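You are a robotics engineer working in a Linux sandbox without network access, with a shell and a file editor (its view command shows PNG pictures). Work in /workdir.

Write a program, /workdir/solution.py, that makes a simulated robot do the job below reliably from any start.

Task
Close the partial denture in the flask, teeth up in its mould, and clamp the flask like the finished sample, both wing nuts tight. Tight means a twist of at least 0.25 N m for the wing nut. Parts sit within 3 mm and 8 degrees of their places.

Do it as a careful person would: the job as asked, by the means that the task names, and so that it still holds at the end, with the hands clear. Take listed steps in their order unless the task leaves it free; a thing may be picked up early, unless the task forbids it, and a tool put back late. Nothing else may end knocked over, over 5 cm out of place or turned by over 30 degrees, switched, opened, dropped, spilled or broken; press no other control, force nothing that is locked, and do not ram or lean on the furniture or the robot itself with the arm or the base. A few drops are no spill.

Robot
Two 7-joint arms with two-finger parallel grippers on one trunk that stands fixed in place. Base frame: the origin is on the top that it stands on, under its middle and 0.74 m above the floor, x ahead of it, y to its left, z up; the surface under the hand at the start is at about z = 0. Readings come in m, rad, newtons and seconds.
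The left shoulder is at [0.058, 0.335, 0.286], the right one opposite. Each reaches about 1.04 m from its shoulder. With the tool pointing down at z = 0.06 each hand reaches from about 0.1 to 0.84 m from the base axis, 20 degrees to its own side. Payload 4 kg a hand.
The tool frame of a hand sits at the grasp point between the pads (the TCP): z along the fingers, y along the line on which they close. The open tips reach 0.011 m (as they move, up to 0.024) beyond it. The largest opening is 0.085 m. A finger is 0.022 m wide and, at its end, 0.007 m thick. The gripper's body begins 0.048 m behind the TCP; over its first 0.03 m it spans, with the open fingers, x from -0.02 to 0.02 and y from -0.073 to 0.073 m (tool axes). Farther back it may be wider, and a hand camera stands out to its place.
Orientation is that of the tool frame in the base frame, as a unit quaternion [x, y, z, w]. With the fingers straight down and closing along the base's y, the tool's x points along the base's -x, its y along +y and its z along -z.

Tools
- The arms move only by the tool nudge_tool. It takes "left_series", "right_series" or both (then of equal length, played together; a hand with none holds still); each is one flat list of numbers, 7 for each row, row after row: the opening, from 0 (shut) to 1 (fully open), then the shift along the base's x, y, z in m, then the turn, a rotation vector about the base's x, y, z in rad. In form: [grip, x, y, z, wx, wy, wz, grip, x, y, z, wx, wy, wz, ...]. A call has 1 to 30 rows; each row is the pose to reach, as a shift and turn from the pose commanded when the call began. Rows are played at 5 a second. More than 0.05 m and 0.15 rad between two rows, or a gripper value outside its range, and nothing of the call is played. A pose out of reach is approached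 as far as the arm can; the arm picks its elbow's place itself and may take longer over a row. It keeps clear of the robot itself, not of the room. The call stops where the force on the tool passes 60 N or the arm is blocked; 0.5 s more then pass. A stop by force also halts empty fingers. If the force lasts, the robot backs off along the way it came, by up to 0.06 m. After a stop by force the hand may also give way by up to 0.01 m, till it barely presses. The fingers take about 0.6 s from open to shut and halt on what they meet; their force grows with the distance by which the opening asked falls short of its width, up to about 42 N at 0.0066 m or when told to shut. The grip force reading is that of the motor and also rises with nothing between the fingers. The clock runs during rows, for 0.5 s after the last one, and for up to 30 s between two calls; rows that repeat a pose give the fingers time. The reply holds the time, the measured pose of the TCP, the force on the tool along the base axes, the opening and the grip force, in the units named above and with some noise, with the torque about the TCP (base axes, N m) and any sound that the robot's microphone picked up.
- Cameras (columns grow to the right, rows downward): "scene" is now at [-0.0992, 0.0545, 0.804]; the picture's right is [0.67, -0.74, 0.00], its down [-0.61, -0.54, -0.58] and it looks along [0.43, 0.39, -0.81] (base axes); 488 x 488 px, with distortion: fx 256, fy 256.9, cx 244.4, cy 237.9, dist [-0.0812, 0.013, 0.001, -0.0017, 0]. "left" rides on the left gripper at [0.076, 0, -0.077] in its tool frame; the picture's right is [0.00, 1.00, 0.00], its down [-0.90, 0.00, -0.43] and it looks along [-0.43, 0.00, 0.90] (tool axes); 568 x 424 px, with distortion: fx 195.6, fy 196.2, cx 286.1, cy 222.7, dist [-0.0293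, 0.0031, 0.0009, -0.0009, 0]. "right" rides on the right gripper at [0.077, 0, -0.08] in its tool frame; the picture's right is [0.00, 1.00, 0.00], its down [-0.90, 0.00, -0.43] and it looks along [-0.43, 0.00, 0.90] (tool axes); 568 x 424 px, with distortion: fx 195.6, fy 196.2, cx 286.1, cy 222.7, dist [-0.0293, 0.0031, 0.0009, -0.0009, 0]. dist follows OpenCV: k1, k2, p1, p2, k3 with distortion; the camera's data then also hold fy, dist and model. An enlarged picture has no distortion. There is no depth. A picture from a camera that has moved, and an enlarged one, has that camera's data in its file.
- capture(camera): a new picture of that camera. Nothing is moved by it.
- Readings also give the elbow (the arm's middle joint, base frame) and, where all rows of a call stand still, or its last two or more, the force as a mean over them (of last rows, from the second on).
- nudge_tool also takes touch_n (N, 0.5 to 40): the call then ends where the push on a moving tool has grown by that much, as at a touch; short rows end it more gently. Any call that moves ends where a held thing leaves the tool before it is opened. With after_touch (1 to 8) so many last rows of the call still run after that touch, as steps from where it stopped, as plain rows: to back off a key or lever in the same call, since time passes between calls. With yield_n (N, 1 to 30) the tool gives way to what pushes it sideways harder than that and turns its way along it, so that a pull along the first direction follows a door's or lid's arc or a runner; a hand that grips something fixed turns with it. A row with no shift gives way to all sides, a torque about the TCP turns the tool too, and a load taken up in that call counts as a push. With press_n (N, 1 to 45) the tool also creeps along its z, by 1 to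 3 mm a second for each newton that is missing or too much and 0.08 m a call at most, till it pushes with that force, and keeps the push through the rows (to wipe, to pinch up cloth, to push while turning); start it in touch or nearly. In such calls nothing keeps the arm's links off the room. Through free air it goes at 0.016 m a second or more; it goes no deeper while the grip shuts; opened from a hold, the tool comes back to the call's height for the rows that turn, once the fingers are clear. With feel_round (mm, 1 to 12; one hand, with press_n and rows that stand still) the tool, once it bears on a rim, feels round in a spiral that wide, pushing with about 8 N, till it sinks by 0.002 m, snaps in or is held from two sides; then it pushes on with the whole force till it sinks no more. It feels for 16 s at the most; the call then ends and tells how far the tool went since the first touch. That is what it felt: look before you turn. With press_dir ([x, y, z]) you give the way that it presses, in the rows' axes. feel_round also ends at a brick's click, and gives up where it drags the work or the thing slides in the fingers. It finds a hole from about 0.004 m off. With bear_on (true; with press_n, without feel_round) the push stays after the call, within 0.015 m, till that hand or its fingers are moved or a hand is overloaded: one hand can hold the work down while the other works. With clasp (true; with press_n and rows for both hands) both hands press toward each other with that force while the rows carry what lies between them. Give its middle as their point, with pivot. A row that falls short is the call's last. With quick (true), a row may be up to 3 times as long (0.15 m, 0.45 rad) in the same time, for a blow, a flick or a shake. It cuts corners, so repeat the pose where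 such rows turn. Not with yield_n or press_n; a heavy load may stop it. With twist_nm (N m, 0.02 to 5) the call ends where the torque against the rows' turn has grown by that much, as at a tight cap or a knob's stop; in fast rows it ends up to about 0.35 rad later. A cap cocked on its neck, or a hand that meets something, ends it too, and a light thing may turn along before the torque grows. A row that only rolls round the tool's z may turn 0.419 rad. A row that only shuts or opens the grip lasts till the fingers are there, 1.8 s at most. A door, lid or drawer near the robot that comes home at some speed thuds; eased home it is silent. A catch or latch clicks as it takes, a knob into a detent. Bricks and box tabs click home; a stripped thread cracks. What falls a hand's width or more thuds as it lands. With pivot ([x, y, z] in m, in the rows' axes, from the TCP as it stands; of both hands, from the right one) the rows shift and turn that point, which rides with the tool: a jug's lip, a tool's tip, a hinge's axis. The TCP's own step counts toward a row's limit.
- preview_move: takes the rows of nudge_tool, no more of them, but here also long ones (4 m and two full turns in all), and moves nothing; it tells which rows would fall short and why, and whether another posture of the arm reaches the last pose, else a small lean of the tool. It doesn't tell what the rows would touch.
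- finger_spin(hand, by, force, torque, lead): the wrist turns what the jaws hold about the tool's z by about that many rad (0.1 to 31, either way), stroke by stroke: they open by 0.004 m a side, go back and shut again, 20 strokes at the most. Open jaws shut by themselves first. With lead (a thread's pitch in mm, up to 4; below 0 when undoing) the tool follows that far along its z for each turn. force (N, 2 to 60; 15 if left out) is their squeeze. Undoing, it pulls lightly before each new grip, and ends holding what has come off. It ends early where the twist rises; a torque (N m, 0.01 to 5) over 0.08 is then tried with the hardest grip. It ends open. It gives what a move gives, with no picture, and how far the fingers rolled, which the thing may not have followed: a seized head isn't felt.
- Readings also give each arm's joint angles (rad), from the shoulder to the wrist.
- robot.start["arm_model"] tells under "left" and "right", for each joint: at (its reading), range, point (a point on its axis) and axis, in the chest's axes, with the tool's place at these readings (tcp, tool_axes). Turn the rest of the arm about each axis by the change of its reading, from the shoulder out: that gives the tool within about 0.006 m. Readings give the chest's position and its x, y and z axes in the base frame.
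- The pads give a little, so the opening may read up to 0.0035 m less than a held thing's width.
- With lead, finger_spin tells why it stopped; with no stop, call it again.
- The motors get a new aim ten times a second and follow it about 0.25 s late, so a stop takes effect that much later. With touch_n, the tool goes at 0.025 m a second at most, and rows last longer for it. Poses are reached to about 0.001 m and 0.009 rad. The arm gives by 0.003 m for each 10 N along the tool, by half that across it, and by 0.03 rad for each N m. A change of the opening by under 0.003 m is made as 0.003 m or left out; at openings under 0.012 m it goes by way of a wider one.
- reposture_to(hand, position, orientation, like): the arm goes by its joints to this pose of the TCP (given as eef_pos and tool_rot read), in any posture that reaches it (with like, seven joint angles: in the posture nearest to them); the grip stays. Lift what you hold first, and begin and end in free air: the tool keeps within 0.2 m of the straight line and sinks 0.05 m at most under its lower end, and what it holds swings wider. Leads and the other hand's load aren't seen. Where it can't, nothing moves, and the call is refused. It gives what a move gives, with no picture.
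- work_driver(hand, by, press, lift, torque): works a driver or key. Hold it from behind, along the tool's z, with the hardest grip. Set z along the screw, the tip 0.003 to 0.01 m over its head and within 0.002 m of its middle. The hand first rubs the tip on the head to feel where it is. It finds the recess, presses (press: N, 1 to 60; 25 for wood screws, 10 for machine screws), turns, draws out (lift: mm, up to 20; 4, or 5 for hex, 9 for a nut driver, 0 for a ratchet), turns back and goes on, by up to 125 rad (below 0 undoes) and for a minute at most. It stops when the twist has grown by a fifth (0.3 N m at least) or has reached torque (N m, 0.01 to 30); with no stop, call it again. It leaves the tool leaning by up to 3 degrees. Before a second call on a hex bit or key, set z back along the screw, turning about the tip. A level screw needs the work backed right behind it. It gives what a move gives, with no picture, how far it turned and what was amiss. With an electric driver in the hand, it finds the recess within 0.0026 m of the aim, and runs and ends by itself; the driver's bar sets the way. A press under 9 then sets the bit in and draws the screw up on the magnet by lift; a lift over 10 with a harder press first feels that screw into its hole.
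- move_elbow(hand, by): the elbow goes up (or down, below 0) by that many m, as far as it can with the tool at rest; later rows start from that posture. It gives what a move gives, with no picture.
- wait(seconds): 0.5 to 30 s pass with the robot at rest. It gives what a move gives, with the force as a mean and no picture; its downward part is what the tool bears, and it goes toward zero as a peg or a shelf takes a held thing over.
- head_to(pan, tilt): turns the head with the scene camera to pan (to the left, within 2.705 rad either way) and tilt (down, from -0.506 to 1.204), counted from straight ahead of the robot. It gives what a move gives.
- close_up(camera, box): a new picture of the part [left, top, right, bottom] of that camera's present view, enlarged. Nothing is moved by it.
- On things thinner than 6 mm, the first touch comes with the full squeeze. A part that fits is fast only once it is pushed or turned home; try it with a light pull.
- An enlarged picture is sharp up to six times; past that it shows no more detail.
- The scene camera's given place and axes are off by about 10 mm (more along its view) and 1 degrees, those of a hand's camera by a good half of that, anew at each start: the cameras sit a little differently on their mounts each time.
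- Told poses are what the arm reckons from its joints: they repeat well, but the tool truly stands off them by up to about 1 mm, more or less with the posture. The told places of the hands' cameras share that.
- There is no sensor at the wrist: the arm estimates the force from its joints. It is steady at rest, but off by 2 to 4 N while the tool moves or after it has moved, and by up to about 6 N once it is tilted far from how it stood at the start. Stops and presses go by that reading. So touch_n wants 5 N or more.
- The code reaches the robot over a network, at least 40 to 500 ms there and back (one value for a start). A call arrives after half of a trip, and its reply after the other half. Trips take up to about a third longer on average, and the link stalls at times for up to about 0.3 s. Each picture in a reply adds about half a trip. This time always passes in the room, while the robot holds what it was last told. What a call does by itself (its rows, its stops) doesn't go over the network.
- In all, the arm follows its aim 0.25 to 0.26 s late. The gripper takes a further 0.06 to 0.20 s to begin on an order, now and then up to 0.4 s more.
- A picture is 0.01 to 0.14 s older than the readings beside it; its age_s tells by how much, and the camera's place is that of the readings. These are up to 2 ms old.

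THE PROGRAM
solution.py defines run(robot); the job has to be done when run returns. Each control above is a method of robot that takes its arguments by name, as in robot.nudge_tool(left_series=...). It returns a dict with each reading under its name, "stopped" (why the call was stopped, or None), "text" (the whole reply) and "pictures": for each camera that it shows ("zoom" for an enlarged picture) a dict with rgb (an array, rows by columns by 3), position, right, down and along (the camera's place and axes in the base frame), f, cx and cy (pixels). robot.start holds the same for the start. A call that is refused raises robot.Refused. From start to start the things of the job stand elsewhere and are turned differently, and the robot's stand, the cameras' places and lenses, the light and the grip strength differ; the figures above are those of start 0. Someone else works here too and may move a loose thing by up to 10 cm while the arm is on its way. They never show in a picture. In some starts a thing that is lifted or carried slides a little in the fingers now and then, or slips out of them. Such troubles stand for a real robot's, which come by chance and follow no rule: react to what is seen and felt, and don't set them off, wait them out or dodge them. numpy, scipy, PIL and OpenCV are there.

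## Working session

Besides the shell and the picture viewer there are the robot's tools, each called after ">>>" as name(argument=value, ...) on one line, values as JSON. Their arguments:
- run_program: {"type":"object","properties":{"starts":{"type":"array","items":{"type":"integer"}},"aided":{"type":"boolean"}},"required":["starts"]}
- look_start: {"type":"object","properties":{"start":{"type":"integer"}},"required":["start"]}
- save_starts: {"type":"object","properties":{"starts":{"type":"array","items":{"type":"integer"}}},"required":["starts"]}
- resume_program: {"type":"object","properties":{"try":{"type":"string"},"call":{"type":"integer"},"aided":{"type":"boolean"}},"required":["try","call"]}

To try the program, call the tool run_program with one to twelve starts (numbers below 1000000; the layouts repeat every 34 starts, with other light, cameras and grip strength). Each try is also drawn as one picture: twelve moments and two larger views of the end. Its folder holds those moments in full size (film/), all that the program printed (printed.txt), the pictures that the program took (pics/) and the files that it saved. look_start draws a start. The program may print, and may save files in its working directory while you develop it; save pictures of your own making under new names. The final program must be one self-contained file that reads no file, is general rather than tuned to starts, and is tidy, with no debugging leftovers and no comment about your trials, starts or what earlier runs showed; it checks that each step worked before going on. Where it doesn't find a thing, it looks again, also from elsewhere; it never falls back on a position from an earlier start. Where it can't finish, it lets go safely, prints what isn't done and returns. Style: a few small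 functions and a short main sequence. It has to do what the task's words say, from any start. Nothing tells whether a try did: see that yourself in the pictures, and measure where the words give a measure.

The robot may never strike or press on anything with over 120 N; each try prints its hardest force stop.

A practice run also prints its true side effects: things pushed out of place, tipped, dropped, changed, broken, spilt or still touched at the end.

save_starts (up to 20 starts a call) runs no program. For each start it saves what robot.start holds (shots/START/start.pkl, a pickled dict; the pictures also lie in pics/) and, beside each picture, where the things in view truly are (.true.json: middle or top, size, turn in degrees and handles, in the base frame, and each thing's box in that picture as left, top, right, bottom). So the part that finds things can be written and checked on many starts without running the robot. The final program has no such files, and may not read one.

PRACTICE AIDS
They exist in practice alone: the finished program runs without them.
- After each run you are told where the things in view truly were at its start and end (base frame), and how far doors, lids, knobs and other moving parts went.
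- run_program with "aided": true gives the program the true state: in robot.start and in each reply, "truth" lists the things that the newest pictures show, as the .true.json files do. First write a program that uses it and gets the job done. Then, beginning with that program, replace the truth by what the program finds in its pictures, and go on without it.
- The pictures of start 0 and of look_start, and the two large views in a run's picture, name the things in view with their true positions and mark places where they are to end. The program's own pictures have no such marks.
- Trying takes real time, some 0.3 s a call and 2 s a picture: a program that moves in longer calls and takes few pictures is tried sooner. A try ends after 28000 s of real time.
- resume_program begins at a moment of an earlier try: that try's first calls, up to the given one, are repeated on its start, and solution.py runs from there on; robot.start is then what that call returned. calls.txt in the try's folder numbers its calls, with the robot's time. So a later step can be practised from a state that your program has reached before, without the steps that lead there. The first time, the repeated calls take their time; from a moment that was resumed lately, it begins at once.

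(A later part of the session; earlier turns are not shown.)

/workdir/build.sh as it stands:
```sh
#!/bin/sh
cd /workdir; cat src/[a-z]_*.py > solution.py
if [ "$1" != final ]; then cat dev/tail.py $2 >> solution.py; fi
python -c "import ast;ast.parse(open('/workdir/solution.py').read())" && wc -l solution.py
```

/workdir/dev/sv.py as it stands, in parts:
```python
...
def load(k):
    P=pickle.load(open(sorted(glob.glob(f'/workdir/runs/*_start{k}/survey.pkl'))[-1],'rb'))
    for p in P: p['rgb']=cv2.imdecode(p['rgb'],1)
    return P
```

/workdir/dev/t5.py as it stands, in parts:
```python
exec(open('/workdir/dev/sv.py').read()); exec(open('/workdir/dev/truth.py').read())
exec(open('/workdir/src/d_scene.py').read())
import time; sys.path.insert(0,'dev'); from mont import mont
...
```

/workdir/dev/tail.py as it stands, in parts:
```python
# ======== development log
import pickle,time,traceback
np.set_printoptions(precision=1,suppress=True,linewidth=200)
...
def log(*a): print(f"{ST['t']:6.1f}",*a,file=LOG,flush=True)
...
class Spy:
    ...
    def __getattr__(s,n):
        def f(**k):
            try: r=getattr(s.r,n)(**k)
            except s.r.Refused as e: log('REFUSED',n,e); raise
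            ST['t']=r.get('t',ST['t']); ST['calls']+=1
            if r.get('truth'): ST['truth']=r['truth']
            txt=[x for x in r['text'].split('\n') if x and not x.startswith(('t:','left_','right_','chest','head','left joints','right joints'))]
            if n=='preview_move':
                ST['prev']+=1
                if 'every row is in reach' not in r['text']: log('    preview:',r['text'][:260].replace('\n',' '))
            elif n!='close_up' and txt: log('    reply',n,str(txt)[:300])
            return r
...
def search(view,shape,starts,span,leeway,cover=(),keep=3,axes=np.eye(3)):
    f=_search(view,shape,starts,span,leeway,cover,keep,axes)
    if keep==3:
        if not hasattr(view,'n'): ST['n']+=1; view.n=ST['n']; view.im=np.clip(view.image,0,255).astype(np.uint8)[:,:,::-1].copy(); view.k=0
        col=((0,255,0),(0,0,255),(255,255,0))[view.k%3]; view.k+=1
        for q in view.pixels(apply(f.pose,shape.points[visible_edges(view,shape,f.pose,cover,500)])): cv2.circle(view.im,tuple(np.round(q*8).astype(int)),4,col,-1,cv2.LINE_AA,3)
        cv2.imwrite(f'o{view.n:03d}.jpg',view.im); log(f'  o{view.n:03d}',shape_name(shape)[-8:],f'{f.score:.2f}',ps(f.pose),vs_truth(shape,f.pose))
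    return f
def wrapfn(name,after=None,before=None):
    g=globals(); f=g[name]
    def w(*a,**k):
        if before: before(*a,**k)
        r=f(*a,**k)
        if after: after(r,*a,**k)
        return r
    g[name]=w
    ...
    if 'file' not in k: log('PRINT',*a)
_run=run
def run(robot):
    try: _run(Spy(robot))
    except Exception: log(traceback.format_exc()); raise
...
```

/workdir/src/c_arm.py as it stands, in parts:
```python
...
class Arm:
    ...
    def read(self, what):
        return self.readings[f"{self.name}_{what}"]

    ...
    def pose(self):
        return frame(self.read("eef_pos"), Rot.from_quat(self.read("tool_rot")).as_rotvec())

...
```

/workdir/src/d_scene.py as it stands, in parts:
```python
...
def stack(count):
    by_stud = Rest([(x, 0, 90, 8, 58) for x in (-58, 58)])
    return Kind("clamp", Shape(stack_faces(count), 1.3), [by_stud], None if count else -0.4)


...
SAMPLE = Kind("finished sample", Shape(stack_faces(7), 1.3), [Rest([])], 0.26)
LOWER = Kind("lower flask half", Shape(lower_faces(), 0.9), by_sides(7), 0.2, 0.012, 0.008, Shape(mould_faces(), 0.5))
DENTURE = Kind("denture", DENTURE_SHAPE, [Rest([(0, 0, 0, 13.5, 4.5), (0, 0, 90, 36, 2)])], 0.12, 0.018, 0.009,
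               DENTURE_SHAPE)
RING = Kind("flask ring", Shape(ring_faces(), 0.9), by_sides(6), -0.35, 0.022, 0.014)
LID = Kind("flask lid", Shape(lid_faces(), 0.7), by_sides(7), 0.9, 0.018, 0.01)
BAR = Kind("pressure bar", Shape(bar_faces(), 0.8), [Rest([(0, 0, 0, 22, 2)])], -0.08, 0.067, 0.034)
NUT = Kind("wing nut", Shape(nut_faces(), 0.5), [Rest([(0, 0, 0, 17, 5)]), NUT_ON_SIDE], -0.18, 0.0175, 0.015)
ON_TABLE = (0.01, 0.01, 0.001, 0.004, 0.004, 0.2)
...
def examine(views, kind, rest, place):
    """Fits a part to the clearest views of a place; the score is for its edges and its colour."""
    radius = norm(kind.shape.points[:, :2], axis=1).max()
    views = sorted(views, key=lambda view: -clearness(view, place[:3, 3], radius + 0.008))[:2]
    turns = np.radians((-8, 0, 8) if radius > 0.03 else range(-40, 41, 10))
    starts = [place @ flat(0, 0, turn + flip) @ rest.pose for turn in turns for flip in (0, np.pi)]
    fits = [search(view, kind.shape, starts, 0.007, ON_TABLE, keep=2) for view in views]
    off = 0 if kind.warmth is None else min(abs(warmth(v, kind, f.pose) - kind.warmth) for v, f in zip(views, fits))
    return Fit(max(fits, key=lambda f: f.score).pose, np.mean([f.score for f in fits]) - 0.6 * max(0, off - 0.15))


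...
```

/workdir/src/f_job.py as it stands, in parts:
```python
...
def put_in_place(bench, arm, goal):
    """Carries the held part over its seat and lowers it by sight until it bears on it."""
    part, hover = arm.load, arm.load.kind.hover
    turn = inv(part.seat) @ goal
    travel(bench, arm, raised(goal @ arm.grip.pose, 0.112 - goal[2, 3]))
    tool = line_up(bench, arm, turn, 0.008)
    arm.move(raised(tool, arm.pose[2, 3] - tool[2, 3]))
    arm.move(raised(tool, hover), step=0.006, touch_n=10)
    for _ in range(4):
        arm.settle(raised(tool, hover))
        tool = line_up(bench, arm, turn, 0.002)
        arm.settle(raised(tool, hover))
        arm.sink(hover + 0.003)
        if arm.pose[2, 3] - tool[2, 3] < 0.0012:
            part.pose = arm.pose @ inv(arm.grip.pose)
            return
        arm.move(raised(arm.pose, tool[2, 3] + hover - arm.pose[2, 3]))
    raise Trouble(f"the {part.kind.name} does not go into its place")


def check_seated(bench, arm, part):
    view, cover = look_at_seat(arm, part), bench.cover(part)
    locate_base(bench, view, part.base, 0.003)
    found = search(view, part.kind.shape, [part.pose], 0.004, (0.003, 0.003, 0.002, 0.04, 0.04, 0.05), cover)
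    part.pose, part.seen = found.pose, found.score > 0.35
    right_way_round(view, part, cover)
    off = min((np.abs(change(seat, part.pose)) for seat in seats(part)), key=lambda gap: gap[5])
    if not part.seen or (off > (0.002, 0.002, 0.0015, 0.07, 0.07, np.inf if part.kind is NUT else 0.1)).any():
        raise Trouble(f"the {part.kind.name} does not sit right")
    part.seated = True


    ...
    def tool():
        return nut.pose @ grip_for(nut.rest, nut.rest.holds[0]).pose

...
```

```bash
cd /workdir; cat runs/025_start0/log.txt | cut -c1-220 | head -120
```

```text
   2.6   at left [265.2 612.8 330.0 | 144.1 0.1 180.0] [-32.   6.  25.  97.  -2.  78. -87.] elbow 0.7
  14.0   at right [265.9 -613.4 330.1 | -143.9 0.2 179.7] [ 13.  21.  92.  98. -21.  84. -62.] elbow 0.68
  17.9   at left [-199.8 564.3 329.9 | -132.2 -0.0 -179.9] [-82.   9.  66.  98.  -8.  79. -79.] elbow 0.7
  22.7 MOUNT left 0.84 [  2.9   5.7 -17.6  10.9   2.1  -7.7]
  27.7   at left [24.2 678.1 330.3 | -173.9 -0.2 180.0] [-54.   6.  47.  97.  -5.  78. -84.] elbow 0.7
  32.3   at left [265.4 613.3 329.7 | 143.9 0.0 179.7] [-30.   5.  28.  97.  -3.  78. -86.] elbow 0.7
  36.7   at left [401.8 402.9 329.7 | 102.1 0.2 -180.0] [ -6.   6.   7.  96.  -1.  78. -89.] elbow 0.7
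  41.1   at left [363.6 155.0 330.3 | 60.0 -0.2 -179.9] [ 18.   6. -13.  96.   2.  78. -92.] elbow 0.7
  45.6   at left [167.8 -3.0 330.3 | 17.9 -0.1 180.0] [ 40.   8. -37.  95.   5.  78. -95.] elbow 0.7
  54.0   at left [266.7 612.7 329.6 | 144.1 0.1 -179.9] [-31.   6.  26.  97.  -3.  78. -87.] elbow 0.7
  57.9   at right [363.1 -154.8 329.7 | -60.0 -0.0 -179.8] [ 98.  22.  94.  98. -22.  84. -61.] elbow 0.67
  62.7 MOUNT right 0.85 [-2.7 -0.2  0.9 13.7  5.2 -5.5]
  67.7   at right [167.9 2.4 329.9 | -18.3 -0.1 -179.8] [140.  23.  96.  98. -23.  85. -60.] elbow 0.67
  68.7 IDENT 32 views
  68.7     clamp [425.5 599.6 -2.1 | 1.5 0.4 0.1] err [-3.1  0.4 -2.2] yaw 0 tilt 0
  68.7     lower flask half [463.6 449.0 2.0 | 172.8 0.6 0.2] err [-3.6  3.1  2. ] yaw -0 tilt 0
  68.7     denture [218.7 509.8 -2.1 | -146.2 -0.4 0.6] err [-4.3 -1.1 -2.4] yaw -2 tilt 0
  68.7     flask ring [253.2 714.2 -9.5 | 117.3 0.7 -0.8] err [ 7.   0.2 -9.5] yaw 180 tilt 0
  68.7     flask lid [335.1 428.0 -1.0 | 57.6 0.3 0.1] err [-2.9  3.  -1.5] yaw -0 tilt 0
  68.7     pressure bar [208.3 358.0 -0.4 | -88.0 0.6 0.1] err [-2.7  2.9 -0.2] yaw 180 tilt 0
  68.7     wing nut [239.4 604.5 7.2 | 69.3 0.1 90.4] err [-4.8  3.8 -1.9] yaw 0 tilt 90
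  68.7     wing nut [340.1 723.7 7.7 | 136.4 0.0 89.8] err [-5.6  1.3 -1.3] yaw -3 tilt 90
  68.7     finished sample [99.8 519.9 1.7 | 106.2 0.4 0.1] err [-4.2  0.2  1.8] yaw 1 tilt 0
  68.7 WORKER left
  97.3   at right [265.9 -612.6 329.8 | -143.7 -0.3 179.7] [ 14.  21.  92.  98. -21.  84. -62.] elbow 0.68
  97.3 MOVE lower flask half left seat w56 r0.42 tw-24 lean1 -> r0.46 tw-35 [425.6 599.5 9.9 | -178.5 -0.4 -0.1] (real 121s, previews 14)
 104.7   at left [462.3 449.2 83.5 | -7.2 -0.5 179.9] [-24.  33. -10. 110.   9.  38.  16.] elbow 0.64
 104.7   o001 ask half 0.71 [466.2 447.1 0.6 | 172.7 0.5 0.1] err [-0.9  1.2  0.6] yaw -0 tilt 0
 104.7      lead sk half 0.35 err [-0.9  1.2  0.6] yaw -0 tilt 0
 114.5   picked w 0.0561
 117.4   at left [425.1 599.3 139.3 | 1.5 0.5 179.9] [-43.  31.  -9.  99.   6.  51.  29.] elbow 0.65
 117.4   o002 ask half 0.69 [424.6 600.1 104.8 | -178.5 -1.4 -0.1] err [-2.   1.1 -0.2] yaw -0 tilt 1
 117.4   o002 clamp 0.63 [427.8 600.1 -0.2 | 1.6 0.2 0.2] err [-1.1  0.9 -0.3] yaw 1 tilt 0
 126.2   o003 ask half 0.66 [425.0 598.6 18.7 | -178.5 1.1 1.7] err [-1.3  1.1 -0.3] yaw -1 tilt 2
 126.2   o003 clamp 0.50 [427.0 600.0 -0.9 | 1.4 -0.2 0.3] err [-2.1  0.7 -1. ] yaw 0 tilt 0
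 129.1     reply nudge_tool ["stopped in row 4 (left hand): the force on the tool changed by as much as was asked; the commanded pose now lies on the row's line, as far along as the tool got"]
 129.1   sank 6.7 of 11.0 True [-3.1, 1.4, -0.9]
 133.1   o004 ask half 0.71 [427.2 600.2 19.8 | -178.5 -0.2 -0.1] err [-1.7  1.1 -0.2] yaw -1 tilt 0
 133.1   o004 clamp 0.56 [426.6 600.2 -0.7 | 1.4 -0.3 0.3] err [-2.6  0.9 -0.8] yaw 0 tilt 0
 138.1     reply nudge_tool ["stopped in row 4 (left hand): the force on the tool changed by as much as was asked; the commanded pose now lies on the row's line, as far along as the tool got"]
 138.1   sank 7.1 of 11.0 True [-1.6, -1.5, -2.3]
 142.1   o005 ask half 0.71 [426.5 600.4 18.5 | -178.5 -0.5 -0.3] err [-1.3  1.3 -0.5] yaw -0 tilt 1
 142.1   o005 clamp 0.53 [426.8 600.1 -1.0 | 1.4 -0.2 0.3] err [-2.3  0.9 -1. ] yaw 0 tilt 0
 147.1     reply nudge_tool ["stopped in row 4 (left hand): the force on the tool changed by as much as was asked; the commanded pose now lies on the row's line, as far along as the tool got"]
 147.1   sank 6.5 of 11.0 True [-1.6, 0.3, -2.6]
 149.5   o006 clamp 0.61 [426.9 600.2 -0.5 | 1.3 -0.2 0.2] err [-2.2  1.  -0.6] yaw 0 tilt 0
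 149.5   o006 ask half 0.69 [428.2 600.5 12.3 | -178.5 0.3 -0.1] err [-1.8  1.5  0.3] yaw 0 tilt 0
 149.5      lead sk half 0.67 err [-1.8  1.5  0.3] yaw 0 tilt 0
 149.5 MOVE denture left relay w14 r0.35 tw-11 lean-20 -> r0.38 tw-38 [272.6 541.7 0.0 | 173.8 0.0 0.0] (real 196s, previews 18)
 154.0   at left [223.9 513.5 82.2 | 33.7 20.6 179.2] [-42.  30.   3. 123.   2.  48.  10.] elbow 0.65
 154.0   o007 denture 0.63 [219.9 511.0 -0.7 | -144.1 -0.4 0.5] err [-3.1  0.1 -1. ] yaw -0 tilt 0
 154.0      lead denture 0.33 err [-3.1  0.1 -1. ] yaw -0 tilt 0
 163.6   picked w 0.0125
 166.4   at left [279.2 541.2 41.8 | -6.1 19.9 180.0] [-33.  37.  -2. 119.  20.  41.  21.] elbow 0.62
 168.0   sank 12.4 of 13.5 False [-1.6, 1.1, 3.6]
 170.6 MOVE denture left seat w14 r0.30 tw-51 lean-0 -> r0.46 tw-35 [428.1 600.5 30.3 | -178.5 0.3 -0.1] (real 217s, previews 22)
 172.9   at left [273.1 541.5 84.7 | -6.5 0.0 -179.9] [-54.  23. -12. 131.  10.  27.  41.] elbow 0.67
 172.9   o008 denture 0.65 [273.0 542.7 0.5 | 174.3 -0.0 -0.0] err [-2.   0.7  0.2] yaw 0 tilt 0
 172.9      lead denture 0.69 err [-2.   0.7  0.2] yaw 0 tilt 0
 182.4   picked w 0.0119
 185.2   at left [428.9 600.4 142.7 | 1.5 -0.2 -179.7] [-43.  31. -11.  98.   7.  51.  28.] elbow 0.65
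 185.2   o009 denture 0.43 [426.4 602.3 109.7 | -178.9 -1.3 0.3] err [-3.4  1.3 -2.6] yaw 1 tilt 6
 185.2   o009 ask half 0.70 [428.6 600.7 12.1 | -178.5 0.3 -0.1] err [-1.4  1.7  0.1] yaw 0 tilt 0
 193.5   o010 denture 0.50 [430.3 599.4 39.9 | -178.9 1.9 0.2] err [-3.   1.4 -1.4] yaw 0 tilt 3
 193.5   o010 ask half 0.70 [428.6 600.3 12.2 | -178.5 0.2 -0.1] err [-1.5  1.3  0.2] yaw 0 tilt 0
 198.5     reply nudge_tool ["stopped in row 4 (left hand): the force on the tool changed by as much as was asked; the commanded pose now lies on the row's line, as far along as the tool got"]
 198.5   sank 7.7 of 12.0 True [-2.2, 0.6, -0.8]
 202.6   o011 denture 0.49 [429.1 600.1 39.1 | -178.3 0.7 0.2] err [-2.   1.2 -1.2] yaw 1 tilt 2
 202.6   o011 ask half 0.72 [428.5 600.5 12.2 | -178.6 0.2 -0.1] err [-1.6  1.4  0.2] yaw 0 tilt 0
 207.6     reply nudge_tool ["stopped in row 4 (left hand): the force on the tool changed by as much as was asked; the commanded pose now lies on the row's line, as far along as the tool got"]
 207.6   sank 8.3 of 12.0 True [-1.6, 0.1, -0.2]
 211.6   o012 denture 0.49 [429.1 601.2 41.8 | 179.3 1.0 0.3] err [-2.   1.2  0.5] yaw -2 tilt 1
 211.6   o012 ask half 0.71 [428.3 600.4 12.3 | -178.5 0.2 -0.1] err [-1.8  1.3  0.3] yaw 0 tilt 0
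 216.5     reply nudge_tool ["stopped in row 4 (left hand): the force on the tool changed by as much as was asked; the commanded pose now lies on the row's line, as far along as the tool got"]
 216.5   sank 8.0 of 12.0 True [-0.6, -0.6, -0.4]
 218.8   o013 ask half 0.77 [428.3 600.4 11.9 | -178.5 0.3 -0.1] err [-1.8  1.4 -0.1] yaw 0 tilt 0
 218.8   o013 denture 0.63 [428.8 600.9 31.5 | -178.5 0.2 -0.0] err [-1.3  0.9  1.2] yaw 1 tilt 0
 218.8      lead denture 1.02 err [-1.3  0.9  1.2] yaw 1 tilt 0
 218.8 PRINT Trouble: the denture does not sit right
 221.7 MOVE denture left seat w14 r0.46 tw-35 lean0 -> r0.46 tw-35 [428.2 600.4 29.9 | -178.5 0.3 -0.1] (real 288s, previews 26)
 223.5   at left [429.1 600.9 115.2 | 1.5 -0.3 -179.9] [-43.  33. -10. 100.   7.  47.  28.] elbow 0.64
 223.5   o014 denture 0.67 [428.4 600.9 31.3 | -178.5 0.3 -0.0] err [-1.6  0.8  1. ] yaw 1 tilt 0
 223.5      lead denture 1.38 err [-1.6  0.8  1. ] yaw 1 tilt 0
 233.1   picked w 0.0096
 234.8   at left [429.1 599.8 142.6 | 1.4 -0.1 179.9] [-43.  31. -10.  98.   6.  51.  29.] elbow 0.65
 234.8   o015 denture 0.51 [427.4 600.6 109.5 | -179.6 -0.1 0.6] err [-2.6  1.7 -1.8] yaw 0 tilt 2
 234.8   o015 ask half 0.70 [429.1 600.9 11.9 | -178.6 0.3 -0.1] err [-1.   1.9 -0.1] yaw 0 tilt 0
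 243.0   o016 denture 0.47 [429.7 601.0 40.8 | -179.9 0.6 0.5] err [-2.3  1.1 -0.5] yaw -1 tilt 2
 243.0   o016 ask half 0.70 [428.4 600.6 12.4 | -178.6 0.2 -0.1] err [-1.6  1.6  0.4] yaw 0 tilt 0
 248.0     reply nudge_tool ["stopped in row 4 (left hand): the force on the tool changed by as much as was asked; the commanded pose now lies on the row's line, as far along as the tool got"]
 248.0   sank 6.2 of 12.0 True [-1.0, 0.1, 0.6]
 252.1   o017 denture 0.49 [428.5 601.1 39.8 | -179.2 1.7 0.1] err [-1.7  1.1  0.5] yaw -1 tilt 1
 252.1   o017 ask half 0.71 [428.4 600.4 12.2 | -178.6 0.2 -0.1] err [-1.6  1.4  0.2] yaw 0 tilt 0
 257.1     reply nudge_tool ["stopped in row 4 (left hand): the force on the tool changed by as much as was asked; the commanded pose now lies on the row's line, as far along as the tool got"]
 257.1   sank 8.7 of 12.0 True [-2.0, 0.0, 1.5]
 259.6   o018 ask half 0.79 [428.5 600.8 12.1 | -178.7 0.3 -0.1] err [-1.5  1.7  0.1] yaw 0 tilt 0
 259.6   o018 denture 0.63 [429.5 601.1 31.5 | -178.5 0.9 -0.1] err [-0.6  1.1  1.2] yaw -0 tilt 0
 259.6      lead denture 1.72 err [-0.6  1.1  1.2] yaw -0 tilt 0
 262.5 PRINT Trouble: no way was found to move the flask ring
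 265.7 PRINT Trouble: no way was found to move the flask ring
 265.7 PRINT Trouble: no way was found to move the flask ring
 265.7 PRINT Trouble: no way was found to move the flask ring
 265.7 PRINT Trouble: no way was found to move the flask ring
 265.7 PRINT Trouble: no way was found to move the flask ring
 265.7 PRINT Stopped, as no way was found to move the flask ring. Not done: the flask ring is not in its place; the flask lid is not in its place; the pressure bar is not in its place; the wing nut is not in its place; t
 265.7 END real 354 calls 229 previews 28
```

```bash
cd /workdir; head -12 runs/025_start0/calls.txt | cut -c1-150; tail -3 runs/025_start0/calls.txt | cut -c1-150; ls runs/025_start0 | head -40; du -sh runs; df -h /workdir | tail -1
```

```text
1 0.2 s preview_move
2 2.6 s nudge_tool
3 2.8 s preview_move
4 7.4 s nudge_tool
5 12.0 s nudge_tool
6 14.0 s nudge_tool
7 14.1 s preview_move
8 17.9 s nudge_tool
9 19.3 s nudge_tool
10 19.4 s close_up
11 20.9 s nudge_tool
12 21.0 s close_up
227 262.5 s nudge_tool
228 264.5 s nudge_tool
229 265.7 s nudge_tool
calls.txt
carve1.png
film
film.png
log.txt
map.pkl
o001.jpg
o002.jpg
o003.jpg
o004.jpg
o005.jpg
o006.jpg
o007.jpg
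o008.jpg
o009.jpg
o010.jpg
o011.jpg
o012.jpg
o013.jpg
o014.jpg
o015.jpg
o016.jpg
o017.jpg
o018.jpg
pics
printed.txt
solution.py
views1.pkl
444M	runs
/dev/vda        252G  2.1G   80G   3% /
```

```bash
cd /workdir; python - <<'E'
p='dev/tail.py'; s=open(p).read()
s=s.replace('''_run=run
def run(robot):
    try: _run(Spy(robot))''','''def registry(spy):
    reg={'robot':spy}
    for k in (LOWER,DENTURE,RING,LID,BAR,NUT,SAMPLE,stack(0)):
        reg[k.name]=k
        for i,r in enumerate(k.rests): reg[k.name+str(i)]=r
    return reg
CLS={c.__name__:c for c in (Bench,Arm,Part,Grip)}
def freeze(o,ids,memo):
    if id(o) in ids: return ('@reg',ids[id(o)])
    if type(o) in CLS.values():
        if id(o) not in memo:
            memo[id(o)]=None; memo[id(o)]=(type(o).__name__,{k:freeze(v,ids,memo) for k,v in vars(o).items() if k!='readings'})
        return ('@obj',id(o))
    if isinstance(o,list): return [freeze(v,ids,memo) for v in o]
    return o
def save_state(b,*a):
    spy=b.arms[0].robot; memo={}; root=freeze(b,{id(v):k for k,v in registry(spy).items()},memo)
    if not os.path.exists('start.pkl'): pickle.dump(dict(spy.start),open('start.pkl','wb'))
    rd=[{k:v for k,v in x.readings.items() if k not in('pictures','truth')} for x in b.arms]
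    with gzip.open(f"state{ST['calls']}.pkl",'wb',1) as f: pickle.dump((root,memo,rd,ST['n']),f)
    log('STATE',ST['calls'])
def load_state(spy,folder,call):
    root,memo,rd,ST['n']=pickle.load(gzip.open(f'{folder}/state{call}.pkl')); reg=registry(spy); objs={k:object.__new__(CLS[v[0]]) for k,v in memo.items()}
    def thaw(o):
        if isinstance(o,tuple) and o and isinstance(o[0],str) and o[0][0]=='@': return reg[o[1]] if o[0]=='@reg' else objs[o[1]]
        return [thaw(v) for v in o] if isinstance(o,list) else o
    for k,v in memo.items(): vars(objs[k]).update({n:thaw(x) for n,x in v[1].items()})
    b=thaw(root); spy.start=pickle.load(open(f'{folder}/start.pkl','rb')); ST['calls']=call
    for x,r in zip(b.arms,rd): x.readings=r
    return b
for n in ('bring_on','run_down','tighten'): wrapfn(n,before=save_state)
_run=run
def run(robot):
    spy=Spy(robot)
    if robot.start.get('t',1)>0:
        folder,call=open('/workdir/dev/resume.txt').read().split(); b=load_state(spy,'/workdir/runs/'+folder,int(call))
        globals()['Bench']=lambda r:b
    try: _run(spy)''').replace('import pickle,time,traceback','import pickle,time,traceback,gzip,os')
s=s.replace("""            elif n!='close_up' and txt: log(""","""            elif n!='close_up' and txt and 'as much as was asked' not in str(txt): log(""")
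open(p,'w').write(s)

p='src/d_scene.py'; s=open(p).read()
s=s.replace("fits = [search(view, kind.shape, starts, 0.007, ON_TABLE, keep=2) for view in views]",
 "fits = [search(view, kind.shape, starts, 0.007, (0.01, 0.01, 0.0001, 0.0005, 0.0005, 0.2), keep=2) for view in views]")
s=s.replace("0.12, 0.018, 0.009,","0.12, 0.0183, 0.009,")
open(p,'w').write(s)
p='src/f_job.py'; s=open(p).read()
s=s.replace("if arm.pose[2, 3] - tool[2, 3] < 0.0012:","if arm.pose[2, 3] - tool[2, 3] < 0.0023:")
s=s.replace("(0.002, 0.002, 0.0015, 0.07, 0.07,","(0.0022, 0.0022, 0.0024, 0.07, 0.07,")
open(p,'w').write(s)
E
./build.sh dev; timeout 500 python dev/t5.py 0 13 20 2>&1 | cut -c1-150 | tail -40
```

```text
1486 solution.py
--- 0 21.3
clamp k clamp [-0. -0.] 1 |  sample  sample [-0.  0.] 180 | sk half sk half [-1. -0.] 0 | sk ring sk ring [3. 2.] 180 | ask lid ask lid [-1.  0.] 0 | 
--- 13 19.8
clamp k clamp [-1. -1.] 180 |  sample  sample [-1. -1.] 180 | sk half sk half [-0. -1.] 0 | sk ring sk ring [-1. -1.] 0 | ask lid ask lid [-0. -2.] 0 
--- 20 20.1
clamp k clamp [ 3. -0.] -3 |  sample  sample [1. 2.] 0 | sk half sk half [ 1. -1.] 0 | sk ring sk ring [ 1. -1.] 0 | ask lid ask lid [ 1. -1.] 0 | ure
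```

>>> run_program(starts=[0,1,2], aided=true)

```text
start 0: the program ran to its end; ended at 755 s after 623 calls; force stops 0; side effects: none; picture: runs/026_start0/film.png
truly, at the start (base frame, m): flask clamp middle [0.429, 0.599, 0.047], turned 1.0 degrees; lower flask half middle [0.467, 0.446, 0.016], turned 173.0 degrees; partial denture middle [0.223, 0.511, 0.008], turned -144.0 degrees; flask ring middle [0.246, 0.714, 0.012], turned -63.0 degrees; flask lid middle [0.338, 0.425, 0.008], turned 58.0 degrees; pressure bar middle [0.211, 0.355, 0.005], turned 92.0 degrees; wing nut middle [0.254, 0.597, 0.009], turned 69.0 degrees; wing nut middle [0.353, 0.73, 0.009], turned 139.0 degrees; folded yellow t-shirt middle [0.352, -0.105, 0.031], turned 91.0 degrees; folded yellow t-shirt middle [0.349, -0.109, 0.01], turned 89.0 degrees; finished sample middle [0.104, 0.52, 0.049], turned 105.0 degrees
truly, at the end (base frame, m): flask clamp middle [0.429, 0.599, 0.047], turned 1.0 degrees; lower flask half middle [0.43, 0.599, 0.028], turned -179.0 degrees; partial denture middle [0.43, 0.6, 0.038], turned -179.0 degrees; flask ring middle [0.43, 0.6, 0.046], turned -179.0 degrees; flask lid middle [0.431, 0.6, 0.066], turned 1.0 degrees; pressure bar middle [0.355, 0.418, 0.005], turned 64.0 degrees; wing nut middle [0.254, 0.597, 0.009], turned 69.0 degrees; wing nut middle [0.353, 0.73, 0.009], turned 139.0 degrees; finished sample middle [0.104, 0.52, 0.049], turned 105.0 degrees; sample sign middle [-0.011, 0.52, 0.081], turned 90.0 degrees; pumice tub middle [-0.036, 0.21, 0.05], turned 110.0 degrees
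truly, parts that move: teal box right back ear turns from 90 (shut) to 0 (open) degrees: 0 at the start, 0 to 0 on the way, 0 at the end
Trouble: the denture does not sit right
Trouble: the flask lid slipped out of the fingers
Trouble: the pressure bar does not go into its place
Trouble: the pressure bar does not go into its place
Trouble: the pressure bar does not go into its place
Trouble: the pressure bar does not go into its place
Trouble: the pressure bar slipped out of the fingers
Trouble: the pressure bar does not go into its place
Stopped, as the pressure bar does not go into its place. Not done: the pressure bar is not in its place; the wing nut is not in its place; the wing nut is not in its place

start 1: the program ran to its end; ended at 1156 s after 698 calls; force stops 0; side effects: none; picture: runs/026_start1/film.png
truly, at the start (base frame, m): flask clamp middle [0.52, 0.403, 0.047], turned -89.0 degrees; lower flask half middle [0.456, 0.187, 0.016], turned -72.0 degrees; partial denture middle [0.413, 0.732, 0.008], turned 143.0 degrees; flask ring middle [0.329, 0.524, 0.012], turned -170.0 degrees; flask lid middle [0.185, 0.286, 0.008], turned -74.0 degrees; pressure bar middle [0.295, 0.35, 0.005], turned 117.0 degrees; wing nut middle [0.397, 0.364, 0.009], turned 63.0 degrees; wing nut middle [0.449, 0.65, 0.009], turned 21.0 degrees; folded yellow t-shirt middle [0.402, -0.155, 0.031], turned 91.0 degrees; folded yellow t-shirt middle [0.399, -0.159, 0.01], turned 89.0 degrees; finished sample middle [0.154, 0.47, 0.049], turned 105.0 degrees
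truly, at the end (base frame, m): flask clamp middle [0.52, 0.401, 0.047], turned -92.0 degrees; lower flask half middle [0.521, 0.401, 0.028], turned 88.0 degrees; partial denture middle [0.521, 0.4, 0.037], turned 88.0 degrees; flask ring middle [0.521, 0.401, 0.046], turned -92.0 degrees; flask lid middle [0.521, 0.401, 0.059], turned 88.0 degrees; pressure bar middle [0.521, 0.401, 0.072], turned -92.0 degrees; wing nut middle [0.518, 0.343, 0.087], turned 132.0 degrees; wing nut middle [0.522, 0.459, 0.087], turned -61.0 degrees; finished sample middle [0.154, 0.47, 0.049], turned 105.0 degrees
truly, parts that move: teal box right back ear turns from 90 (shut) to 0 (open) degrees: 0 at the start, 0 to 0 on the way, 0 at the end; teal box right lid wing turns from 90 (shut) to 0 (open) degrees: 0 at the start, 0 to 0 on the way, 0 at the end; teal box right side turns from 90 (shut) to 0 (open) degrees: -0 at the start, -0 to -0 on the way, -0 at the end
Trouble: the wing nut lies the other way round
Trouble: the wing nut lies the other way round
The denture is closed in the flask, and both wing nuts are tight.

start 2: the program ran to its end; ended at 1211 s after 899 calls; force stops 0; side effects: none; picture: runs/026_start2/film.png
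truly, at the start (base frame, m): flask clamp middle [0.449, 0.626, 0.047], turned 101.0 degrees; lower flask half middle [0.482, 0.28, 0.016], turned -41.0 degrees; partial denture middle [0.247, 0.594, 0.008], turned 112.0 degrees; flask ring middle [0.383, 0.404, 0.012], turned -125.0 degrees; flask lid middle [0.356, 0.295, 0.008], turned -29.0 degrees; pressure bar middle [0.241, 0.318, 0.005], turned 76.0 degrees; wing nut middle [0.385, 0.505, 0.009], turned -19.0 degrees; wing nut middle [0.47, 0.487, 0.009], turned -131.0 degrees; folded yellow t-shirt middle [0.352, -0.105, 0.031], turned 91.0 degrees; folded yellow t-shirt middle [0.349, -0.109, 0.01], turned 89.0 degrees; finished sample middle [0.104, 0.52, 0.049], turned 105.0 degrees
truly, at the end (base frame, m): flask clamp middle [0.444, 0.627, 0.047], turned 105.0 degrees; lower flask half middle [0.444, 0.627, 0.028], turned 105.0 degrees; partial denture middle [0.444, 0.626, 0.038], turned 105.0 degrees; flask ring middle [0.444, 0.627, 0.046], turned -75.0 degrees; flask lid middle [0.444, 0.627, 0.06], turned 105.0 degrees; pressure bar middle [0.444, 0.628, 0.072], turned 105.0 degrees; wing nut middle [0.429, 0.683, 0.095], turned -167.0 degrees; wing nut middle [0.47, 0.487, 0.009], turned -131.0 degrees; finished sample middle [0.104, 0.52, 0.049], turned 105.0 degrees; folded yellow t-shirt middle [0.352, -0.105, 0.031], turned 91.0 degrees; folded yellow t-shirt middle [0.349, -0.109, 0.01], turned 89.0 degrees; sample sign middle [-0.011, 0.52, 0.081], turned 90.0 degrees; pumice tub middle [-0.036, 0.21, 0.05], turned 110.0 degrees; gauze box middle [-0.046, 0.74, 0.03], turned 81.0 degrees
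truly, parts that move: teal box right back ear turns from 90 (shut) to 0 (open) degrees: 0 at the start, 0 to 0 on the way, 0 at the end
Trouble: the fingers did not close on the flask lid
Trouble: the flask lid is not where it was
Trouble: the wing nut lies the other way round
Trouble: the wing nut slipped out of the fingers
Trouble: not found: wing nut
Trouble: not found: wing nut
Trouble: not found: wing nut
Trouble: not found: wing nut
Stopped, as not found: wing nut. Not done: the wing nut is not in its place; the wing nut is not in its place
```

```bash
cd /workdir; sed -n '/MOVE denture left seat/,$p' runs/026_start0/log.txt | grep -v "STATE\|lead" | cut -c1-170 | head -75
```

```text
 154.1 MOVE denture left seat w14 r0.30 tw-51 lean-0 -> r0.45 tw-35 [427.0 599.4 30.4 | -178.5 0.0 -0.0] (real 213s, previews 22)
 156.4   at left [272.5 541.5 83.8 | -6.4 0.1 179.9] [-55.  23. -13. 131.  11.  27.  40.] elbow 0.67
 156.4   o006 denture 0.66 [271.9 542.8 0.7 | 174.6 -0.0 -0.0] err [-2.1  0.8  0.4] yaw -0 tilt 0
 166.1   picked w 0.0119
 168.9   at left [427.7 599.0 143.7 | 1.4 -0.1 180.0] [-46.  31. -14.  98.   9.  52.  27.] elbow 0.65
 168.9   o007 denture 0.41 [425.7 599.6 110.9 | -177.6 -1.7 1.4] err [-3.1  0.8 -2.4] yaw 2 tilt 6
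 168.9   o007 ask half 0.73 [427.4 599.6 12.5 | -178.5 0.2 -0.1] err [-1.6  1.6  0.5] yaw 1 tilt 0
 175.1   o008 denture 0.41 [427.5 599.6 40.7 | -178.2 0.9 0.9] err [-3.6  0.8 -1.6] yaw 4 tilt 5
 175.1   o008 ask half 0.76 [426.8 599.6 12.3 | -178.5 0.1 -0.0] err [-2.2  1.6  0.3] yaw 0 tilt 0
 180.2   sank 7.4 of 12.0 True [-2.1, 1.0, 2.1]
 182.8   o009 ask half 0.77 [427.0 599.6 12.0 | -178.6 0.1 -0.0] err [-2.1  1.6  0. ] yaw 0 tilt 0
 182.8   o009 denture 0.57 [429.2 599.6 33.3 | -179.2 5.5 -0.5] err [-1.6  1.5  0.9] yaw -0 tilt 6
 182.8 PRINT Trouble: the denture does not sit right
 185.7 MOVE denture left seat w14 r0.43 tw-37 lean5 -> r0.46 tw-35 [427.0 599.6 30.3 | -178.6 0.0 -0.0] (real 257s, previews 26)
 187.6   at left [426.3 598.3 116.6 | 1.1 -5.2 -179.2] [-47.  31. -14. 105.   7.  40.  30.] elbow 0.65
 187.6   o010 denture 0.65 [429.0 599.4 33.4 | -179.2 5.6 -0.4] err [-1.7  1.4  1. ] yaw -0 tilt 6
 197.2   picked w 0.0096
 198.9   at left [427.8 599.5 142.3 | 1.7 -0.3 180.0] [-45.  31. -12.  99.   8.  51.  28.] elbow 0.65
 198.9   o011 denture 0.51 [425.8 600.4 108.4 | -179.1 0.1 -0.2] err [-3.2  1.4 -1.9] yaw -0 tilt 1
 198.9   o011 ask half 0.72 [427.3 600.5 12.0 | -178.9 0.1 -0.0] err [-1.7  1.5  0. ] yaw 0 tilt 0
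 207.2   o012 denture 0.48 [427.9 600.9 40.5 | -178.2 1.3 -0.2] err [-3.3  0.9 -0.8] yaw -0 tilt 1
 207.2   o012 ask half 0.75 [427.1 600.5 12.3 | -178.9 0.0 -0.0] err [-1.9  1.5  0.3] yaw 0 tilt 0
 212.3   sank 10.6 of 12.0 True [-3.0, 0.0, 1.7]
 214.9   o013 ask half 0.78 [427.3 600.6 12.2 | -178.9 0.1 -0.0] err [-1.7  1.6  0.2] yaw 0 tilt 0
 214.9   o013 denture 0.63 [428.4 601.0 31.4 | -179.1 0.7 -0.1] err [-1.7  0.9  1.1] yaw -0 tilt 0
 217.8 MOVE flask ring left seat w56 r0.42 tw53 lean-0 -> r0.46 tw-35 [427.3 600.6 34.2 | -178.9 0.0 -0.0] (real 305s, previews 30)
 222.9   at left [243.5 709.9 80.4 | 117.1 -0.1 179.9] [-51.  34.  19. 110. -16.  39. -37.] elbow 0.63
 222.9   o014 ask ring 0.58 [243.9 713.7 -0.1 | -62.7 0.2 -0.1] err [-2.1 -0.3 -0.1] yaw 0 tilt 0
 232.8   picked w 0.0561
 238.4   at left [427.8 600.6 138.1 | 1.0 -0.1 179.9] [-44.  31. -11.  99.   7.  51.  29.] elbow 0.65
 238.4   o015 ask ring 0.76 [425.5 601.6 111.7 | -178.9 -0.0 -0.2] err [-1.5  1.6 -0.3] yaw 0 tilt 0
 238.4   o015 ask half 0.77 [427.7 600.7 12.2 | -178.9 0.2 -0.0] err [-1.3  1.7  0.2] yaw 0 tilt 0
 246.4   o016 ask ring 0.69 [427.6 600.4 48.6 | -179.2 0.6 -0.1] err [-1.5  1.4 -0.4] yaw -0 tilt 1
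 246.4   o016 ask half 0.71 [427.3 600.4 12.0 | -179.0 -0.1 -0.1] err [-1.6  1.4 -0. ] yaw -0 tilt 0
 251.8   sank 14.2 of 17.0 True [-1.6, -0.5, -0.3]
 254.4   o017 ask half 0.65 [427.7 600.9 11.8 | -179.1 -0.1 -0.1] err [-1.3  1.9 -0.2] yaw -0 tilt 0
 254.4   o017 ask ring 0.70 [427.7 600.9 33.8 | -179.1 -0.0 -0.0] err [-1.3  1.9 -0.2] yaw -0 tilt 0
 254.4 MOVE flask lid left seat w56 r0.29 tw38 lean-0 -> r0.46 tw-35 [427.7 600.9 51.8 | -179.1 -0.0 -0.0] (real 357s, previews 34)
 258.3   at left [335.0 427.2 81.6 | 57.6 -0.0 179.8] [-17.  22.   3. 133.  -3.  25. -35.] elbow 0.68
 258.3   o018 lask lid 0.70 [336.4 426.6 0.2 | -122.3 0.2 -0.1] err [-1.6  1.6 -0.3] yaw 180 tilt 0
 268.4   picked w 0.0561
 271.4     reply nudge_tool ['stopped in row 11 (left hand): the held thing left the tool; the commanded pose is now the measured one']
 271.4 PRINT Trouble: the flask lid slipped out of the fingers
 278.1   at left [402.4 402.9 330.0 | 102.0 0.2 -180.0] [-10.   6.   3.  96.  -0.  78. -89.] elbow 0.7
 283.2   at left [265.5 612.7 330.2 | 143.9 0.1 180.0] [-33.   6.  24.  97.  -2.  78. -87.] elbow 0.7
 284.2 IDENT 8 views
 284.2     flask lid [366.1 496.4 -0.1 | -95.8 -0.0 0.0] err [-2.9  2.4 -0.6] yaw 0 tilt 180
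 284.2 MOVE flask lid left seat w56 r0.35 tw-124 lean0 -> r0.46 tw-35 [427.7 600.9 51.8 | 0.9 0.0 0.0] (real 397s, previews 40)
 295.9   at left [366.1 496.1 81.5 | -95.8 -0.2 -179.9] [-44.  29. -20. 122.  18.  32. 107.] elbow 0.66
 295.9   o019 lask lid 0.59 [368.1 492.8 -3.2 | -95.8 -0.0 -0.0] err [-0.9 -1.2 -3.7] yaw 0 tilt 180
 305.9   picked w 0.0561
 310.2   at left [427.6 601.2 137.6 | 1.0 -0.2 -179.7] [-35.  30.   2.  99.  -1.  50.  37.] elbow 0.65
 310.2   o020 lask lid 0.72 [424.8 602.2 108.9 | 0.8 -0.0 0.1] err [-2.2  1.2 -5.6] yaw -0 tilt 180
 310.2   o020 ask ring 0.50 [428.5 601.2 34.8 | -178.5 0.1 -0.0] err [-1.6  1.2  0.8] yaw 0 tilt 0
 317.7   o021 lask lid 0.75 [428.5 600.9 63.4 | 1.3 -0.4 0.1] err [-1.5  0.9 -6.1] yaw 0 tilt 180
 317.7   o021 ask ring 0.65 [428.1 600.8 34.8 | -178.6 -0.4 0.0] err [-1.8  0.8  0.8] yaw 0 tilt 0
 323.3   sank 10.4 of 13.0 True [-1.6, 0.4, -2.0]
 325.9   o022 ask ring 0.57 [428.1 600.8 34.3 | -178.9 -0.5 -0.1] err [-1.7  0.8  0.3] yaw 0 tilt 0
 325.9   o022 lask lid 0.77 [428.3 601.1 52.2 | 1.3 -0.2 0.2] err [-1.7  1.1 -6.3] yaw 0 tilt 180
 335.6   at left [266.3 613.0 330.3 | 144.1 0.1 179.9] [-24.   6.  34.  97.  -3.  78. -86.] elbow 0.7
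 335.6 MOVE pressure bar right relay w22 r0.55 tw19 lean30 -> r0.64 tw4 [345.1 423.4 0.0 | 72.2 0.0 0.0] (real 462s, previews 45)
 348.8   at right [208.8 347.7 81.2 | 92.1 -30.1 -179.8] [ 72.  49.  -3.  85. -23.  20.  39.] elbow 0.56
 348.8   o023 sure bar 0.74 [209.6 356.7 -0.9 | 92.2 0.3 0.1] err [-1.4  1.7 -0.8] yaw 0 tilt 0
 358.1   picked w 0.0221
 360.3   at right [342.4 414.6 39.5 | 72.4 -30.0 179.7] [ 74.  63.  12.  59. -24.  29.  19.] elbow 0.47
 361.9   sank 12.8 of 13.5 False [-0.9, 2.9, -0.1]
 379.2   at right [265.6 -613.6 330.8 | -144.0 0.1 -180.0] [ 13.  21.  93.  98. -21.  84. -62.] elbow 0.68
 379.2 MOVE pressure bar left seat w22 r0.30 tw54 lean-0 -> r0.46 tw-35 [428.3 601.3 67.0 | 1.0 0.0 0.0] (real 505s, previews 50)
 382.8   at left [344.7 422.7 80.8 | 72.2 0.2 -179.9] [-12.  23.   9. 131.  -8.  26. -45.] elbow 0.67
 382.8   o024 sure bar 0.73 [342.8 423.3 -1.7 | 72.4 0.4 -0.1] err [-2.2  0.4 -1.6] yaw 0 tilt 0
 392.2   picked w 0.0221
 396.0   at left [428.1 601.1 137.9 | 0.8 0.0 179.8] [-40.  31.  -4.  99.   3.  51.  33.] elbow 0.65
 396.0   o025 sure bar 0.64 [426.6 602.5 109.9 | 1.2 2.2 0.0] err [-2.2  1.5 -3. ] yaw 0 tilt 1
 396.0   o025 clamp 0.62 [427.1 600.4 -1.0 | 1.9 -0.2 -0.1] err [-2.   1.4 -1. ] yaw 1 tilt 0
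 401.8   o026 sure bar 0.66 [427.5 599.8 100.4 | 1.7 -0.5 -0.5] err [-1.6  1.8 -2.5] yaw 1 tilt 3
```

```bash
cd /workdir; grep -h "PRINT\|reply\|MOVE" runs/026_start0/log.txt | tail -22 | cut -c1-170; echo; grep -h "PRINT\|reply\|MOVE\|IDENT\|MISS" runs/026_start2/log.txt | cut -c1-170
```

```text
 182.8 PRINT Trouble: the denture does not sit right
 185.7 MOVE denture left seat w14 r0.43 tw-37 lean5 -> r0.46 tw-35 [427.0 599.6 30.3 | -178.6 0.0 -0.0] (real 257s, previews 26)
 217.8 MOVE flask ring left seat w56 r0.42 tw53 lean-0 -> r0.46 tw-35 [427.3 600.6 34.2 | -178.9 0.0 -0.0] (real 305s, previews 30)
 254.4 MOVE flask lid left seat w56 r0.29 tw38 lean-0 -> r0.46 tw-35 [427.7 600.9 51.8 | -179.1 -0.0 -0.0] (real 357s, previews 34)
 271.4     reply nudge_tool ['stopped in row 11 (left hand): the held thing left the tool; the commanded pose is now the measured one']
 271.4 PRINT Trouble: the flask lid slipped out of the fingers
 284.2 MOVE flask lid left seat w56 r0.35 tw-124 lean0 -> r0.46 tw-35 [427.7 600.9 51.8 | 0.9 0.0 0.0] (real 397s, previews 40)
 335.6 MOVE pressure bar right relay w22 r0.55 tw19 lean30 -> r0.64 tw4 [345.1 423.4 0.0 | 72.2 0.0 0.0] (real 462s, previews 45)
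 379.2 MOVE pressure bar left seat w22 r0.30 tw54 lean-0 -> r0.46 tw-35 [428.3 601.3 67.0 | 1.0 0.0 0.0] (real 505s, previews 50)
 442.0 PRINT Trouble: the pressure bar does not go into its place
 450.4 MOVE pressure bar left seat w22 r0.30 tw54 lean-0 -> r0.46 tw-35 [427.7 600.2 66.7 | 1.7 0.0 0.0] (real 618s, previews 55)
 506.1 PRINT Trouble: the pressure bar does not go into its place
 514.2 MOVE pressure bar left seat w22 r0.30 tw53 lean-1 -> r0.46 tw-35 [427.8 600.2 67.0 | 1.6 0.0 0.0] (real 721s, previews 60)
 574.8 PRINT Trouble: the pressure bar does not go into its place
 582.9 MOVE pressure bar left seat w22 r0.30 tw53 lean-1 -> r0.46 tw-35 [427.5 600.6 67.8 | 1.3 0.0 0.0] (real 835s, previews 65)
 644.2 PRINT Trouble: the pressure bar does not go into its place
 652.2 MOVE pressure bar left seat w22 r0.30 tw52 lean-1 -> r0.46 tw-35 [428.2 600.4 66.8 | 1.4 0.0 0.0] (real 951s, previews 70)
 664.8     reply nudge_tool ['stopped in row 5 (left hand): the held thing left the tool; the commanded pose is now the measured one']
 664.8 PRINT Trouble: the pressure bar slipped out of the fingers
 681.4 MOVE pressure bar left seat w22 r0.31 tw48 lean0 -> r0.46 tw-35 [428.2 600.4 66.8 | -178.6 -0.0 -0.0] (real 994s, previews 77)
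 747.3 PRINT Trouble: the pressure bar does not go into its place
 747.3 PRINT Stopped, as the pressure bar does not go into its place. Not done: the pressure bar is not in its place; the wing nut is not in its place; the wing nut is no

  86.4 IDENT 28 views
 118.7 MOVE lower flask half left seat w56 r0.43 tw-34 lean0 -> r0.49 tw64 [451.2 625.5 12.2 | 101.4 0.0 -0.0] (real 155s, previews 13)
 191.7 MOVE denture left seat w14 r0.32 tw58 lean0 -> r0.49 tw64 [450.0 624.5 30.9 | 101.4 0.2 -0.2] (real 267s, previews 17)
 228.2 MOVE flask ring left seat w56 r0.33 tw42 lean-0 -> r0.49 tw64 [449.7 624.4 34.7 | -78.6 -0.2 0.2] (real 315s, previews 21)
 269.9 MOVE flask lid left seat w56 r0.30 tw-22 lean-0 -> r0.49 tw64 [449.9 624.6 52.5 | -78.7 -0.1 0.1] (real 373s, previews 25)
 289.4 PRINT Trouble: the fingers did not close on the flask lid
 292.4 MOVE flask lid left seat w56 r0.30 tw-22 lean0 -> r0.49 tw64 [449.9 624.6 52.5 | -78.7 -0.1 0.1] (real 393s, previews 28)
 295.6 PRINT Trouble: the flask lid is not where it was
 312.9 IDENT 8 views
 312.9 MOVE flask lid left seat w56 r0.33 tw-35 lean0 -> r0.49 tw64 [449.9 624.6 52.5 | 101.3 0.1 -0.1] (real 422s, previews 33)
 372.0 MOVE pressure bar right relay w22 r0.59 tw-2 lean15 -> r0.63 tw8 [359.8 320.0 0.0 | -107.6 0.0 0.0] (real 493s, previews 38)
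 418.6 MOVE pressure bar left seat w22 r0.30 tw74 lean-0 -> r0.49 tw65 [450.3 625.1 68.6 | -77.7 -0.0 0.0] (real 536s, previews 43)
 459.2 MOVE wing nut left setup w40 r0.36 tw-135 lean-0 -> r0.28 tw101 [399.6 476.8 3.0 | 161.8 -0.0 20.0] (real 592s, previews 47)
 470.8 PRINT Trouble: the wing nut lies the other way round
 474.5 MOVE wing nut left setup w40 r0.36 tw-136 lean0 -> r0.28 tw100 [399.6 476.8 3.0 | 160.9 0.0 20.0] (real 606s, previews 50)
 507.8 MOVE wing nut left seat w17 r0.37 tw-42 lean-0 -> r0.52 tw-31 [438.3 682.2 85.2 | -168.3 0.0 -0.1] (real 642s, previews 54)
 584.4 PRINT Trouble: the wing nut slipped out of the fingers
 601.4 IDENT 8 views
 601.4     wing nut MISSING
 633.9 IDENT 16 views
 633.9     wing nut MISSING
 731.3 IDENT 48 views
 731.3     wing nut MISSING
 731.3 PRINT Trouble: not found: wing nut
 758.0 IDENT 8 views
 758.0     wing nut MISSING
 790.1 IDENT 16 views
 790.1     wing nut MISSING
 889.8 IDENT 48 views
 889.8     wing nut MISSING
 889.8 PRINT Trouble: not found: wing nut
 915.6 IDENT 8 views
 915.6     wing nut MISSING
 948.2 IDENT 16 views
 948.2     wing nut MISSING
1047.4 IDENT 48 views
1047.4     wing nut MISSING
1047.4 PRINT Trouble: not found: wing nut
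1074.2 IDENT 8 views
1074.2     wing nut MISSING
1107.5 IDENT 16 views
1107.5     wing nut MISSING
1208.2 IDENT 48 views
1208.2     wing nut MISSING
1208.2 PRINT Trouble: not found: wing nut
1208.2 PRINT Stopped, as not found: wing nut. Not done: the wing nut is not in its place; the wing nut is not in its place
```

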